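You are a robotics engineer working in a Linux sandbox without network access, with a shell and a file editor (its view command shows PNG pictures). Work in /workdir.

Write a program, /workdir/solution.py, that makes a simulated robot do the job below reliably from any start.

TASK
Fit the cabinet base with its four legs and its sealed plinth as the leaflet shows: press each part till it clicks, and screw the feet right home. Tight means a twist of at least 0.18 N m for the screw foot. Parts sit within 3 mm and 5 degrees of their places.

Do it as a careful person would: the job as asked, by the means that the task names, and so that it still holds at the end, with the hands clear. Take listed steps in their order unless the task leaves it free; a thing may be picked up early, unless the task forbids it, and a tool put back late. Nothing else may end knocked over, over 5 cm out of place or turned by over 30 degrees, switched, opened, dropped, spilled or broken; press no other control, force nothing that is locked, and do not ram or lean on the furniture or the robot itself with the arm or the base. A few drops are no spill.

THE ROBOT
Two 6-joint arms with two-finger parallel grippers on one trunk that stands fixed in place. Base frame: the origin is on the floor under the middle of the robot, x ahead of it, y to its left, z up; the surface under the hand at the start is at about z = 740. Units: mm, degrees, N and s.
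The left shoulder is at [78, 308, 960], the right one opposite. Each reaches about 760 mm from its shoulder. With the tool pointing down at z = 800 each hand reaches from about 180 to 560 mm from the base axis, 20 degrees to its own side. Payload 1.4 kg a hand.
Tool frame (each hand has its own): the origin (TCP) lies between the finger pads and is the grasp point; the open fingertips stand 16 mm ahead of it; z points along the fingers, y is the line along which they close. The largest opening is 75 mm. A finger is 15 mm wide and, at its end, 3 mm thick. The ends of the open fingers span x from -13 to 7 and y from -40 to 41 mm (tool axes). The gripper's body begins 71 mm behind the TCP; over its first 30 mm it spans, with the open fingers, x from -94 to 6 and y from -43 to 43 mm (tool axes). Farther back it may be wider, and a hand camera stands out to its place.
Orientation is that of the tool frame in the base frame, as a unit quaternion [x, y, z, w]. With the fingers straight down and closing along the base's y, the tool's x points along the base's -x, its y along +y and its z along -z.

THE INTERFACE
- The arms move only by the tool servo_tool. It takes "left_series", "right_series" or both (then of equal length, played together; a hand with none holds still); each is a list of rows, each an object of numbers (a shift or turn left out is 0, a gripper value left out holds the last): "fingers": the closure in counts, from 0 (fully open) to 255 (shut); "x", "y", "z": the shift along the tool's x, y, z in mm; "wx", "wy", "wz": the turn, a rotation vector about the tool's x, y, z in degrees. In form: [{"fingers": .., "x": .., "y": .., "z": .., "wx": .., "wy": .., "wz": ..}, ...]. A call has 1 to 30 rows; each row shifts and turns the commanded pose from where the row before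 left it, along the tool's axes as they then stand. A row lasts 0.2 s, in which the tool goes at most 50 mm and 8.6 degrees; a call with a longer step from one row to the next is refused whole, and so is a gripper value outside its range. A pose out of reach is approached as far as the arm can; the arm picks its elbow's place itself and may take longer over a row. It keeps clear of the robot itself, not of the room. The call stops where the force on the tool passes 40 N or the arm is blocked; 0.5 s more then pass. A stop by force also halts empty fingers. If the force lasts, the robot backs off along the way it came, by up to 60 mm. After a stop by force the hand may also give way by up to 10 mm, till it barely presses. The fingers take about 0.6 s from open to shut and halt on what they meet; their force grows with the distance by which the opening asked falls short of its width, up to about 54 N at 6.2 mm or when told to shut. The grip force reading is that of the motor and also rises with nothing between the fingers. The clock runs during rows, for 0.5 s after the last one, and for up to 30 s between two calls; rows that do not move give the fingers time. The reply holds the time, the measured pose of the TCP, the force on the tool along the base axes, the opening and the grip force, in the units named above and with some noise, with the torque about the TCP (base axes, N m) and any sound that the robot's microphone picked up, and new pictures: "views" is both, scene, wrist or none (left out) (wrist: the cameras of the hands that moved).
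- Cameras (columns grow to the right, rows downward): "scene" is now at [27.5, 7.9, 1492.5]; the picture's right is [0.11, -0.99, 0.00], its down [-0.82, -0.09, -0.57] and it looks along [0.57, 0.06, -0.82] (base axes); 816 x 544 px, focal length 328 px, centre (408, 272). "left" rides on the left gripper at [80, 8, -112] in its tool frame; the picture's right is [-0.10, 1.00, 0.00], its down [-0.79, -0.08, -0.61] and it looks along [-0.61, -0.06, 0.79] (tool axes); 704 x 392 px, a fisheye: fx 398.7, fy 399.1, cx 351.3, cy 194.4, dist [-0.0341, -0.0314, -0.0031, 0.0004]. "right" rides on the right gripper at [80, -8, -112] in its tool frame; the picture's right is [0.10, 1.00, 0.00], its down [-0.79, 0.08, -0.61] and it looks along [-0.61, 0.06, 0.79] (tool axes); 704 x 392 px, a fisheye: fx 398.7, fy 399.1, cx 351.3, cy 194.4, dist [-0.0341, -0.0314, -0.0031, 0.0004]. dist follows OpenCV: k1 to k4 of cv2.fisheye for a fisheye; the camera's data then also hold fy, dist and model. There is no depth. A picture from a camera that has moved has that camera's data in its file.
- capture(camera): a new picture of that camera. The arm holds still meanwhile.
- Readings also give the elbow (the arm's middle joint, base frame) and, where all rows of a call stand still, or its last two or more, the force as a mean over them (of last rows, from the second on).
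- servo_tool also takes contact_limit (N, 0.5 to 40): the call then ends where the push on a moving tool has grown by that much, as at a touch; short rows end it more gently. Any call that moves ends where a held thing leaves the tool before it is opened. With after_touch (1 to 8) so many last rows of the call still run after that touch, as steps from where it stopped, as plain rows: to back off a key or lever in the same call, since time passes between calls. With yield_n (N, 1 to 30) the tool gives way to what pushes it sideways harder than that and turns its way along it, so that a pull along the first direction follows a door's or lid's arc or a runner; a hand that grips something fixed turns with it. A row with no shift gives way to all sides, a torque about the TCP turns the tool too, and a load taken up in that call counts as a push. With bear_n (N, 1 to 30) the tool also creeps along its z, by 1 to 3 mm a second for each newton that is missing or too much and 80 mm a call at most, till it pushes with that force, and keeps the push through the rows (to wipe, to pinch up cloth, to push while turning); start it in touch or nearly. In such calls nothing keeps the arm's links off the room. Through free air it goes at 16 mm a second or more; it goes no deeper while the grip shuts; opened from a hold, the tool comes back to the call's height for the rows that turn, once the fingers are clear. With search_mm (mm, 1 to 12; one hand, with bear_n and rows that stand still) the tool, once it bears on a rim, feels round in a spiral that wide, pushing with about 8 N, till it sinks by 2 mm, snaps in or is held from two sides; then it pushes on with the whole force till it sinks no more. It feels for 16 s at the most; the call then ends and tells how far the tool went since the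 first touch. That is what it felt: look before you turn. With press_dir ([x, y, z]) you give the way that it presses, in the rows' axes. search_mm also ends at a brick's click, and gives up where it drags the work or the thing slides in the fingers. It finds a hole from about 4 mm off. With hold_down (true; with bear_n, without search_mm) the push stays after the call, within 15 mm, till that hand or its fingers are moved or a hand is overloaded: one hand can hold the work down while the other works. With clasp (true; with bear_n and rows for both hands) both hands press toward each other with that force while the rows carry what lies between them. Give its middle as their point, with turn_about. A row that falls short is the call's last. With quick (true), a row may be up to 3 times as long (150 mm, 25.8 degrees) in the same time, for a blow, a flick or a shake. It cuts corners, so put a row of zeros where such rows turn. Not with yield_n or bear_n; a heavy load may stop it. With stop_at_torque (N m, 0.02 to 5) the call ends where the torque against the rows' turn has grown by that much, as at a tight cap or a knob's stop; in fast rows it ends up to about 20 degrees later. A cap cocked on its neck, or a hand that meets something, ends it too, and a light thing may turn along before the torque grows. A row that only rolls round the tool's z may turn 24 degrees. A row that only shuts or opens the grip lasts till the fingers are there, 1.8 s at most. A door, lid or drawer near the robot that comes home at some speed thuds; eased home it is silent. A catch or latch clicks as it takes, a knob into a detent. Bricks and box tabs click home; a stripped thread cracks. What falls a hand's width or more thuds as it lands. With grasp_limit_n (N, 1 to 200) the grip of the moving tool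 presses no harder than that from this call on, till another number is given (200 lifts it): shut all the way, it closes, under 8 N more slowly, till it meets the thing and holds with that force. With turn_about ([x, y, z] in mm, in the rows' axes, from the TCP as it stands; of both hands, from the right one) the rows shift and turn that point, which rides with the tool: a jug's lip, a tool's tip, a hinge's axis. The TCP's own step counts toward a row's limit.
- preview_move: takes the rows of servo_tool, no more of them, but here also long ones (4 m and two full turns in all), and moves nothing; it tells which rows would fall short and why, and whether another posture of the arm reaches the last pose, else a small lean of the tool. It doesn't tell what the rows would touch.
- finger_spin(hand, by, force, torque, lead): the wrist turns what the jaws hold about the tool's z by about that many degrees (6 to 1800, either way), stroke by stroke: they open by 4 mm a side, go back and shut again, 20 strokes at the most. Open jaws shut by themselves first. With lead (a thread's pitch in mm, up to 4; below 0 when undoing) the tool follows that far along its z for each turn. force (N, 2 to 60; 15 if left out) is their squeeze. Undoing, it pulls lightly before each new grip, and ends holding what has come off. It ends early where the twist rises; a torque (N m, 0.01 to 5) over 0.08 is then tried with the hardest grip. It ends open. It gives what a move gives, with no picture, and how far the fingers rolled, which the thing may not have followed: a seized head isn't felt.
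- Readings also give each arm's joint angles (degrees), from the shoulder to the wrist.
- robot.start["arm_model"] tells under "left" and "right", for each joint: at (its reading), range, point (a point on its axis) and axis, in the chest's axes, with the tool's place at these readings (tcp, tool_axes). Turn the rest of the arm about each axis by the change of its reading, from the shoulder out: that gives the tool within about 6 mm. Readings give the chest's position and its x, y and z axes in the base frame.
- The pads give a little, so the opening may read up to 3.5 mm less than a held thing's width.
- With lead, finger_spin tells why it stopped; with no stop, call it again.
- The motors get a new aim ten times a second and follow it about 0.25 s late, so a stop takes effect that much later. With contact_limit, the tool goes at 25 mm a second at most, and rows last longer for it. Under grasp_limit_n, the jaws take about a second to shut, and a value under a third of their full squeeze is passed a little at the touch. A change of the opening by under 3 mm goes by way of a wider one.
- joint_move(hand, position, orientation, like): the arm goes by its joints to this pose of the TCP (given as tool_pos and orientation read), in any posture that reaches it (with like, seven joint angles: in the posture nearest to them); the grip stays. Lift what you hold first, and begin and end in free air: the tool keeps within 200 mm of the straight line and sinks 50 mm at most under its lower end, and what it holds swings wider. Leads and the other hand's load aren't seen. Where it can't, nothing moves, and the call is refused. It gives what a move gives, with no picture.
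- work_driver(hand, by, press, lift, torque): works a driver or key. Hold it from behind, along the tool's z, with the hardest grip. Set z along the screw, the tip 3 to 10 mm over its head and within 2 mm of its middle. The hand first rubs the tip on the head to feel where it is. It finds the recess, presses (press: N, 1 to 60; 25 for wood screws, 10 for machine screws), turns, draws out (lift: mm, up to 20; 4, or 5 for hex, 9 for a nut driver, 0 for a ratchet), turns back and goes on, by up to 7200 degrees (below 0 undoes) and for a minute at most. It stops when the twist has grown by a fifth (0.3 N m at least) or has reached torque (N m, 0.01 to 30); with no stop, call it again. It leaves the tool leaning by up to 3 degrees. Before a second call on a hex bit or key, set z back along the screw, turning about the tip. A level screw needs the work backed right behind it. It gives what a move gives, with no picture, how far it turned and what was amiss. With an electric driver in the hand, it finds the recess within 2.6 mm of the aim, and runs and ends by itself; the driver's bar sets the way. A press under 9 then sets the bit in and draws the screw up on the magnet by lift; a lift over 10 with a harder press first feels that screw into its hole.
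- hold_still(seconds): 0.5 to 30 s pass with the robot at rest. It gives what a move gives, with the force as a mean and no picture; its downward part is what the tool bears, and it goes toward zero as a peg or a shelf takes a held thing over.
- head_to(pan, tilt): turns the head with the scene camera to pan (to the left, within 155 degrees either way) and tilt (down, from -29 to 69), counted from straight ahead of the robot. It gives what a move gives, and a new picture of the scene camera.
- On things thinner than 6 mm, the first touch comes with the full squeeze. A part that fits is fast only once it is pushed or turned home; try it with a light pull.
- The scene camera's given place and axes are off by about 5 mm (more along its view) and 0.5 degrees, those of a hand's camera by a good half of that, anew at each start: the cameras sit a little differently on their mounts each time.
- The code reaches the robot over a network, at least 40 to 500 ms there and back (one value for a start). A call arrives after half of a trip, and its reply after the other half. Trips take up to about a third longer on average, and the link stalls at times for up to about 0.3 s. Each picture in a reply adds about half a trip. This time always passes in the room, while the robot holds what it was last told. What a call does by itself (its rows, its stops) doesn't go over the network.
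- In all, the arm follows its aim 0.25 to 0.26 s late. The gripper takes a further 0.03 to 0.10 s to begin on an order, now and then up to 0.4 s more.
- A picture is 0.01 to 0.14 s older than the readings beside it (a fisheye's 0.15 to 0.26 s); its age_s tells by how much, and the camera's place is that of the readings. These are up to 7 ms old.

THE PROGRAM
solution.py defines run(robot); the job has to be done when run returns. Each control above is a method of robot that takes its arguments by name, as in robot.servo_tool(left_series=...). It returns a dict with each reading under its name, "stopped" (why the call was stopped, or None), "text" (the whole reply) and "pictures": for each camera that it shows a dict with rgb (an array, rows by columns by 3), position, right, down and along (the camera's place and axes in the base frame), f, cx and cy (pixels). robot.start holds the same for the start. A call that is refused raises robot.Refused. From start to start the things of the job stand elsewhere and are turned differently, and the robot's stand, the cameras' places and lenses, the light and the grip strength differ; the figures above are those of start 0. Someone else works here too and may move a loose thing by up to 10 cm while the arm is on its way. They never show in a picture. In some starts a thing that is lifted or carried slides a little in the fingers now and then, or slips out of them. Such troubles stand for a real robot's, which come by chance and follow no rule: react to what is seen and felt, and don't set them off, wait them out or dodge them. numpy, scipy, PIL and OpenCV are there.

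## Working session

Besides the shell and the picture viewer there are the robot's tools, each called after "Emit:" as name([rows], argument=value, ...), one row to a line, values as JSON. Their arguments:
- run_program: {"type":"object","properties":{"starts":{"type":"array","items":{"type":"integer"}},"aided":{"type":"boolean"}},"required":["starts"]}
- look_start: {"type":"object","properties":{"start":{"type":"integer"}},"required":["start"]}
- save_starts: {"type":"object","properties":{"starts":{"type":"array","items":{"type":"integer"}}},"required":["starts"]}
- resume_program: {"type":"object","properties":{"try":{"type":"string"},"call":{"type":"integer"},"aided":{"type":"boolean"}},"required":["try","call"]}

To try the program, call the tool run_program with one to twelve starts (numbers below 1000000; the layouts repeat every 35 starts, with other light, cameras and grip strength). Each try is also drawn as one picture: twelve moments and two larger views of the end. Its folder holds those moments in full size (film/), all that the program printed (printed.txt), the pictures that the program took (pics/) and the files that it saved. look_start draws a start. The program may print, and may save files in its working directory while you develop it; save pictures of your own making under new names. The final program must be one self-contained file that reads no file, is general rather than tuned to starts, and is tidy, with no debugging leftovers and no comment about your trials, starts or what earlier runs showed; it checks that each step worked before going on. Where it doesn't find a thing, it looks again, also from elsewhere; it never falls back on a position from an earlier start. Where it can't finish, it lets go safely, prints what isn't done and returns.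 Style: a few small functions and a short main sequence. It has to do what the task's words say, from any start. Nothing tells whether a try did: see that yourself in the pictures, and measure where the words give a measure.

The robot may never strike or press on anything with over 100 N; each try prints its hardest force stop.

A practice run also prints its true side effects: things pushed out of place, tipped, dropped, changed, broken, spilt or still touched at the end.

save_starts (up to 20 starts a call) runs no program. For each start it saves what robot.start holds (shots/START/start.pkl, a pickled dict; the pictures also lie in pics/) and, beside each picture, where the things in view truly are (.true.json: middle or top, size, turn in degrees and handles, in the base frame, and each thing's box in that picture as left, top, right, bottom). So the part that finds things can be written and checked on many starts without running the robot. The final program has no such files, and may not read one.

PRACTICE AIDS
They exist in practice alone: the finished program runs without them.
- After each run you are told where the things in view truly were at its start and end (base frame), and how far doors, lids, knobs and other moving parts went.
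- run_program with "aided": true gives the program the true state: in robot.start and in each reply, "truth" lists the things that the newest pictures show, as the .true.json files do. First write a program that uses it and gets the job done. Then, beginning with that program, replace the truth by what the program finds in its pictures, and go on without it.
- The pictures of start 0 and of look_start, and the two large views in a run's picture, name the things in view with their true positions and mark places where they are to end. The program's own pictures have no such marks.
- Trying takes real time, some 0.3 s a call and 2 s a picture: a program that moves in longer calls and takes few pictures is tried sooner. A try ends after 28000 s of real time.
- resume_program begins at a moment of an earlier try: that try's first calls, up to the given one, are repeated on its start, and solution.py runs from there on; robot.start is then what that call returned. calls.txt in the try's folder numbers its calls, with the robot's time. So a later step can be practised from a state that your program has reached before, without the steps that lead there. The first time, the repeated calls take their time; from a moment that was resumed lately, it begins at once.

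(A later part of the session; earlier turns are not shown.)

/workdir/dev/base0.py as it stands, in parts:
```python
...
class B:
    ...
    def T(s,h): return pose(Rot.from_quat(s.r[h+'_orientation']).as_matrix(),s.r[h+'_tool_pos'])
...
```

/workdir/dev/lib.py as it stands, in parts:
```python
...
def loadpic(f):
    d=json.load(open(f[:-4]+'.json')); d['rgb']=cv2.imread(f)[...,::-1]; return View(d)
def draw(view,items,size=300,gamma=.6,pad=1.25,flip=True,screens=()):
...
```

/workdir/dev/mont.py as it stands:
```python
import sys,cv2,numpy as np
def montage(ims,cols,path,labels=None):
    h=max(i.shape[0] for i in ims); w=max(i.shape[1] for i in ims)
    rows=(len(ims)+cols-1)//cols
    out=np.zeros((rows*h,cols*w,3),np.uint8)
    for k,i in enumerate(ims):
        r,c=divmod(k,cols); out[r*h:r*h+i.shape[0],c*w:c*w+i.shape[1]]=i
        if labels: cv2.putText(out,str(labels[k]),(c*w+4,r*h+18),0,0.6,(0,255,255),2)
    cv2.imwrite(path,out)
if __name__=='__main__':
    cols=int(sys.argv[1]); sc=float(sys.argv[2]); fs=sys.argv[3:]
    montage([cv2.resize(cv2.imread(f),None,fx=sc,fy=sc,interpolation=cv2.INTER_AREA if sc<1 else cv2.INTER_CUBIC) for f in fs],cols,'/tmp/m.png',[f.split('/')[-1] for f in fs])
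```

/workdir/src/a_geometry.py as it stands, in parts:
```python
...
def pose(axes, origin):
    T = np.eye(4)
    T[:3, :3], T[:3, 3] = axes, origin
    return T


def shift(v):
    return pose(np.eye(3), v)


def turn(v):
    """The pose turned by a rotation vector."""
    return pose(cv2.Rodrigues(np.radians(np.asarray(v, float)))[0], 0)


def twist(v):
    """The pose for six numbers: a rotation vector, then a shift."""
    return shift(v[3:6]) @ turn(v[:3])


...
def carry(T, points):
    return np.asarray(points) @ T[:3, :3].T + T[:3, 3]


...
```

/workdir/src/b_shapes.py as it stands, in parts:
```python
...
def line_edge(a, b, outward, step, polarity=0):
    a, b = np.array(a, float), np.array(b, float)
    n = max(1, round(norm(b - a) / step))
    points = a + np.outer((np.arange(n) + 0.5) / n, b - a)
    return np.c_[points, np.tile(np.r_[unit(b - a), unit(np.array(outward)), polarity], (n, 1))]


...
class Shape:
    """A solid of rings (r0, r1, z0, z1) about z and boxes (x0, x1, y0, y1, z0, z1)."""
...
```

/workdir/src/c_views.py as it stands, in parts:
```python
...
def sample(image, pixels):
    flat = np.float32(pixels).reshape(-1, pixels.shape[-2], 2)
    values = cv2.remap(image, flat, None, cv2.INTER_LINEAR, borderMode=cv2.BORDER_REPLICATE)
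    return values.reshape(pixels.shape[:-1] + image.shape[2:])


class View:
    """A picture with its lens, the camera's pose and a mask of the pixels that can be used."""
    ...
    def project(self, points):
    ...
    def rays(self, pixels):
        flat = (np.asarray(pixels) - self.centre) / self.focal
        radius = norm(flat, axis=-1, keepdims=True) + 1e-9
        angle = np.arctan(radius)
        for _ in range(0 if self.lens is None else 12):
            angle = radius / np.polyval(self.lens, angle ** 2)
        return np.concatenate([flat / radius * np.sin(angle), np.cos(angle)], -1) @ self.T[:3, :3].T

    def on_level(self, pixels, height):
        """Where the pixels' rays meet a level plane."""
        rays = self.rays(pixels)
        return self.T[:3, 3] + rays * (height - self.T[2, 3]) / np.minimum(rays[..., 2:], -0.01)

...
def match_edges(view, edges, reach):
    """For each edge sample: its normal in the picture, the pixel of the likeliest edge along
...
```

View /tmp/m.png

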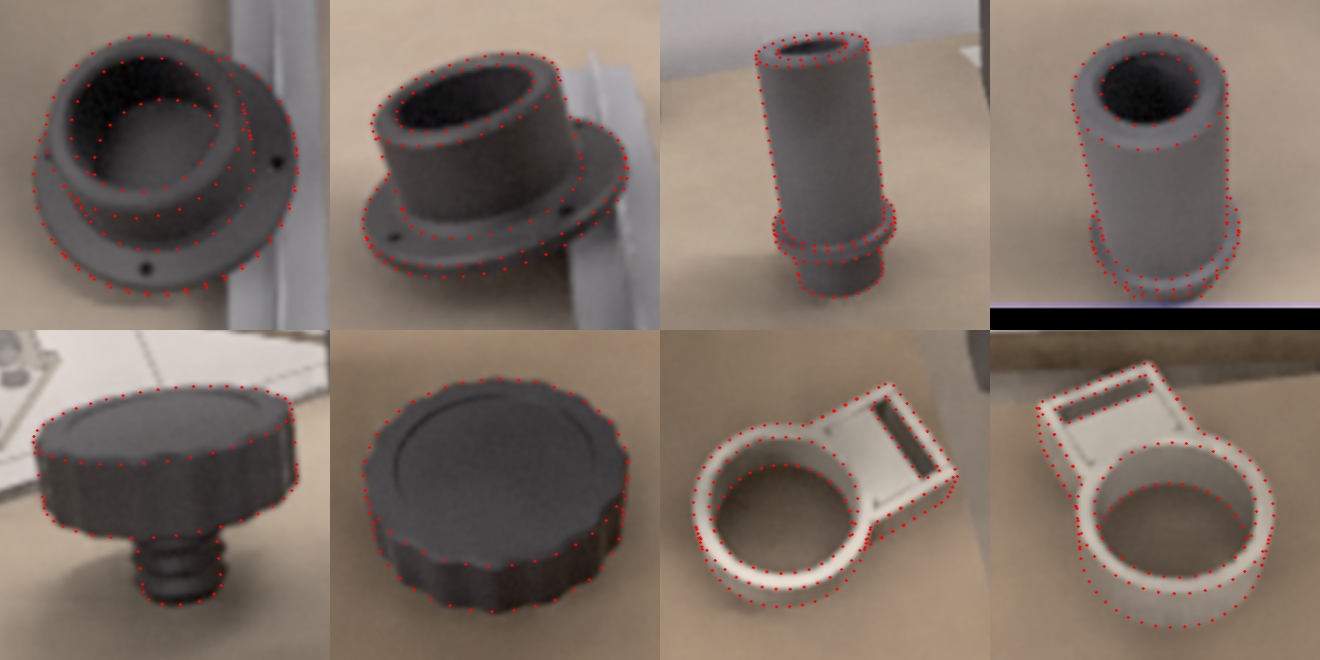

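```bash
cd /workdir; cat > dev/t9.py <<'E'
from lib import *
from scipy.optimize import least_squares
def Tof(r,h): return pose(Rotation.from_quat(r[h+'_orientation']).as_matrix(),r[h+'_tool_pos'])
def model(d,w,m):
    E=[]
    for s,p in zip((m,-m),d.reshape(2,-1)):
        y=lambda t:s*(w/2+t)
        E+=[line_edge((6,y(p[0]),13),(6,y(p[1]),-9),(0,s,0),1.5,1),line_edge((6,y(p[2]),-20),(6,y(p[3]),-42),(0,s,0),3,1),line_edge((p[4],y(0),13),(p[5],y(0),-25),(0,-s,0),2.5,1),line_edge((6,y(.3),p[6]),(6,y(1.8),p[6]),(0,0,1),.25,1)]
    return E
d0=np.array([2.8,6.5,11,20,-10,-48,15.5]*2)
ims=[]
for h,m in (('left',1),('right',-1)):
  V=[]
  for k in range(35):
    s=pickle.load(open(f'shots/{k}/start.pkl','rb')); v=View(s['pictures'][h]); v.T=inv(Tof(s,h))@v.T; V.append(v)
  d=d0.copy(); Ts=[np.eye(4)]*35
  for it in range(6):
    sh=Shape('g',boxes=[(0,1,0,1,0,1)],marks=np.vstack(model(d,75,m)))
    Fs=[fit([v],sh,T,[.01]*3+[3]*3,(12,8,5,3) if it<3 else (3,2),prior=np.eye(4)) for v,T in zip(V,Ts)]
    mean=np.mean([F.T[:3,3] for F in Fs],0); Ts=[F.T for F in Fs]
    M=[]
    for v,F in zip(V,Fs):
        e=sh.marks.copy(); e[:,:3]+=F.T[:3,3]; M.append(match_edges(v,e,6 if it<3 else 2))
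    cnt=[len(e) for e in model(d,75,m)]
    def res(x):
        P=np.vstack([np.linspace(e[0,:3],e[-1,:3],n) for e,n in zip(model(x,75,m),cnt)])
        return np.concatenate([((v.project(P+F.T[:3,3]-mean)-f)*n).sum(1)*w for v,F,(n,f,w) in zip(V,Fs,M)])
    d=least_squares(res,d,loss='soft_l1',f_scale=.5).x
  t=np.array([F.T[:3,3] for F in Fs])@V[0].T[:3,:3]
  print(h,d.reshape(2,-1),np.array([F.support for F in Fs]).round(2),t.std(0),'\n',-t[[6,15,29]]); ims+=[draw(V[k],[(sh,Ts[k])],500) for k in (15,)]
montage(ims,2,'/tmp/m.png')
E
python3 dev/t9.py
```

```text
left [[  2.45   6.42  10.55  19.8  -12.04 -35.08  15.26]
 [  2.99   6.84  10.96  20.12  -8.33 -35.4   15.17]] [0.89 0.88 0.91 0.91 0.9  0.92 0.88 0.79 0.88 0.84 0.87 0.87 0.87 0.89 0.94 0.82 0.9  0.83 0.96 0.89 0.87 0.84 0.9  0.88 0.9  0.9  0.78 0.82 0.76 0.91 0.87 0.93 0.8  0.83 0.91] [2.42 2.28 3.2 ] 
 [[-1.61  4.64  0.35]
 [-4.52  2.45 -5.55]
 [ 1.95 -1.01  0.22]]
right [[  3.61   7.5   11.4   20.62  -4.71 -30.1   14.94]
 [  2.46   6.47  10.5   19.81  -9.33 -36.54  14.88]] [0.92 0.95 0.83 0.91 0.88 0.84 0.91 0.86 0.9  0.93 0.85 0.82 0.92 0.87 0.84 0.89 0.84 0.81 0.88 0.83 0.9  0.9  0.88 0.82 0.8  0.89 0.8  0.94 0.9  0.94 0.76 0.86 0.88 0.89 0.86] [1.9  2.15 2.9 ] 
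 [[-0.51  0.32  4.92]
 [-0.34  1.78  0.45]
 [ 0.38 -1.98 -0.19]]
```

View /tmp/m.png

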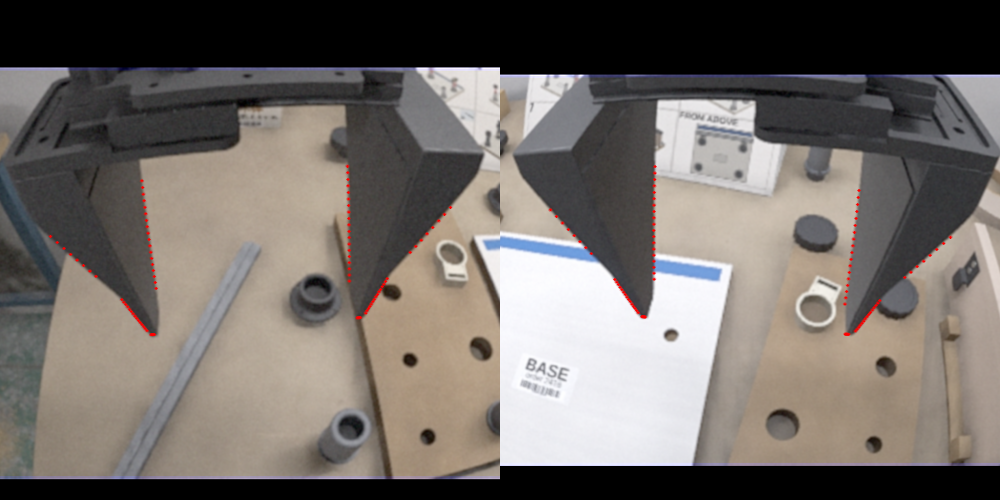

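```bash
cd /workdir; cat > dev/t10.py <<'E'
from lib import *
f=sorted(glob.glob('runs/005_start29/pics/*scene.png'))[1]; v=loadpic(f)
TP=shift([436,5,758])@turn([0,0,-92.7])
F=fit([v],PANEL,TP,[.5,.5,.5,8,8,8],(8,8,5,3,2)); print(F.support,F.T[:3,3]); v.T=TP@inv(F.T)@v.T
for z in (840,860,880,893): print(z,v.on_level([[980-816,428],[1474-816,394],[920-816,540]],z).ravel())
print('leaflet',v.on_level([[1076-816,204],[1241-816,203]],740).ravel(),[v.on_level([[1050-816,71],[1243-816,68]],z).ravel() for z in (950,1000,1050)])
w=loadpic('runs/006_start29/pics/005_left.png')
p=lambda x,y:np.array([703-(x%845)/1.2,391-(y%470)/1.2])
def tri(a,u,b,t):
    A=np.c_[a.rays(u),-b.rays(t)]; l=np.linalg.lstsq(A,b.T[:3,3]-a.T[:3,3],rcond=None)[0]; return a.T[:3,3]+l[0]*A[:,0],b.T[:3,3]-l[1]*A[:,1]
print(tri(w,p(564,340),v,np.array([1474-816,394.])))
w2=loadpic('runs/006_start29/pics/012_left.png'); print(tri(w2,p(532,818),v,np.array([1474-816,394.])))
x,y=np.meshgrid(np.arange(720,200,-1.),np.arange(560,-640,-1.),indexing='ij')
im=sample(v.rgb,v.project(np.stack([x,y,0*x+765],-1)))[...,::-1].astype(np.uint8).copy()
for a in range(250,720,50):
    for b in range(-600,560,50): cv2.circle(im,(560-b,720-a),1 if a%100 or b%100 else 2,(0,0,255),-1)
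cv2.imwrite('/tmp/a.png',im)
BOARD=Shape('b',boxes=[(-160,160,-8,8,-46,46)]+[b for x in(-115,115) for b in [(x-15,x+15,-10,-8,0,36),(x-10,x+10,-18,-10,0,6),(x-10,x+10,-18,-14.5,-18,0)]],outline=0,step=4)
ims=[]
for f,pts in (('053',[(1299,205),(1317,337),(1364,263),(1429,268),(1799,322)]),('065',[(222,1790-1521),(272,1880-1521),(268,1810-1521),(305,1815-1521),(651,1862-1521)])):
    w=loadpic(f'runs/004_start24/pics/{f}_right.png'); T=shift([315,-485,792])@turn([0,0,171])
    u=np.array([[703-(x%910)/1.293,391-y/1.293] for x,y in pts]); P=np.array([[-160,8 if f=='053' else -8,46],[-160,-8,-46],[-130,-10,36],[-100,-10,36],[100,-10,36]])
    from scipy.optimize import least_squares
    T=T@twist(least_squares(lambda t:np.r_[(w.project(carry(T@twist(t),P))-u).ravel(),t*.3],np.zeros(6)).x)
    F=fit([w],Shape('b',boxes=[(-160,160,-8,8,-46,46)],outline=0),T,[5,5,5,20,20,20],(8,8,5,5,3,3,2)); print(F.support,F.T[:3,3])
    for yy in (-10,-18):
      x,z=np.meshgrid(np.arange(-165,-85,.2),np.arange(50,-50,-.2))
      im=((sample(w.rgb,w.project(carry(F.T,np.stack([x,0*x+yy,z],-1))))[...,::-1]/255)**.6*255).astype(np.uint8).copy()
      for a in range(-160,-85,5):
        for b in range(-45,50,5): cv2.circle(im,((a+165)*5,(50-b)*5),1 if a!=-115 and b else 2,(0,0,255),-1)
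      ims.append(im)
montage(ims,4,'/tmp/m.png')
E
python3 dev/t10.py
```

```text
0.8876153547764888 [435.83  -0.71 766.52]
840 [ 160.94  376.77  840.    176.78 -412.47  840.     18.48  417.7   840.  ]
860 [ 156.89  365.05  860.    172.23 -399.67  860.     18.86  404.71  860.  ]
880 [ 152.84  353.34  880.    167.69 -386.87  880.     19.23  391.73  880.  ]
893 [ 150.21  345.72  893.    164.74 -378.55  893.     19.48  383.29  893.  ]
leaflet [710.93 344.66 740.   694.05 -72.11 740.  ] [array([943.9 , 374.1 , 950.  , 932.75, -86.12, 950.  ]), array([ 858.35,  339.02, 1000.  ,  848.25,  -78.09, 1000.  ]), array([ 772.81,  303.95, 1050.  ,  763.74,  -70.06, 1050.  ])]
(array([ 176.23, -400.03,  865.21]), array([ 171.6 , -397.89,  862.78]))
(array([ 178.24, -394.47,  877.87]), array([ 169.15, -390.98,  873.57]))
0.563743509724662 [ 305.2  -484.89  792.44]
0.4619172084087757 [ 314.4  -462.55  796.26]
```

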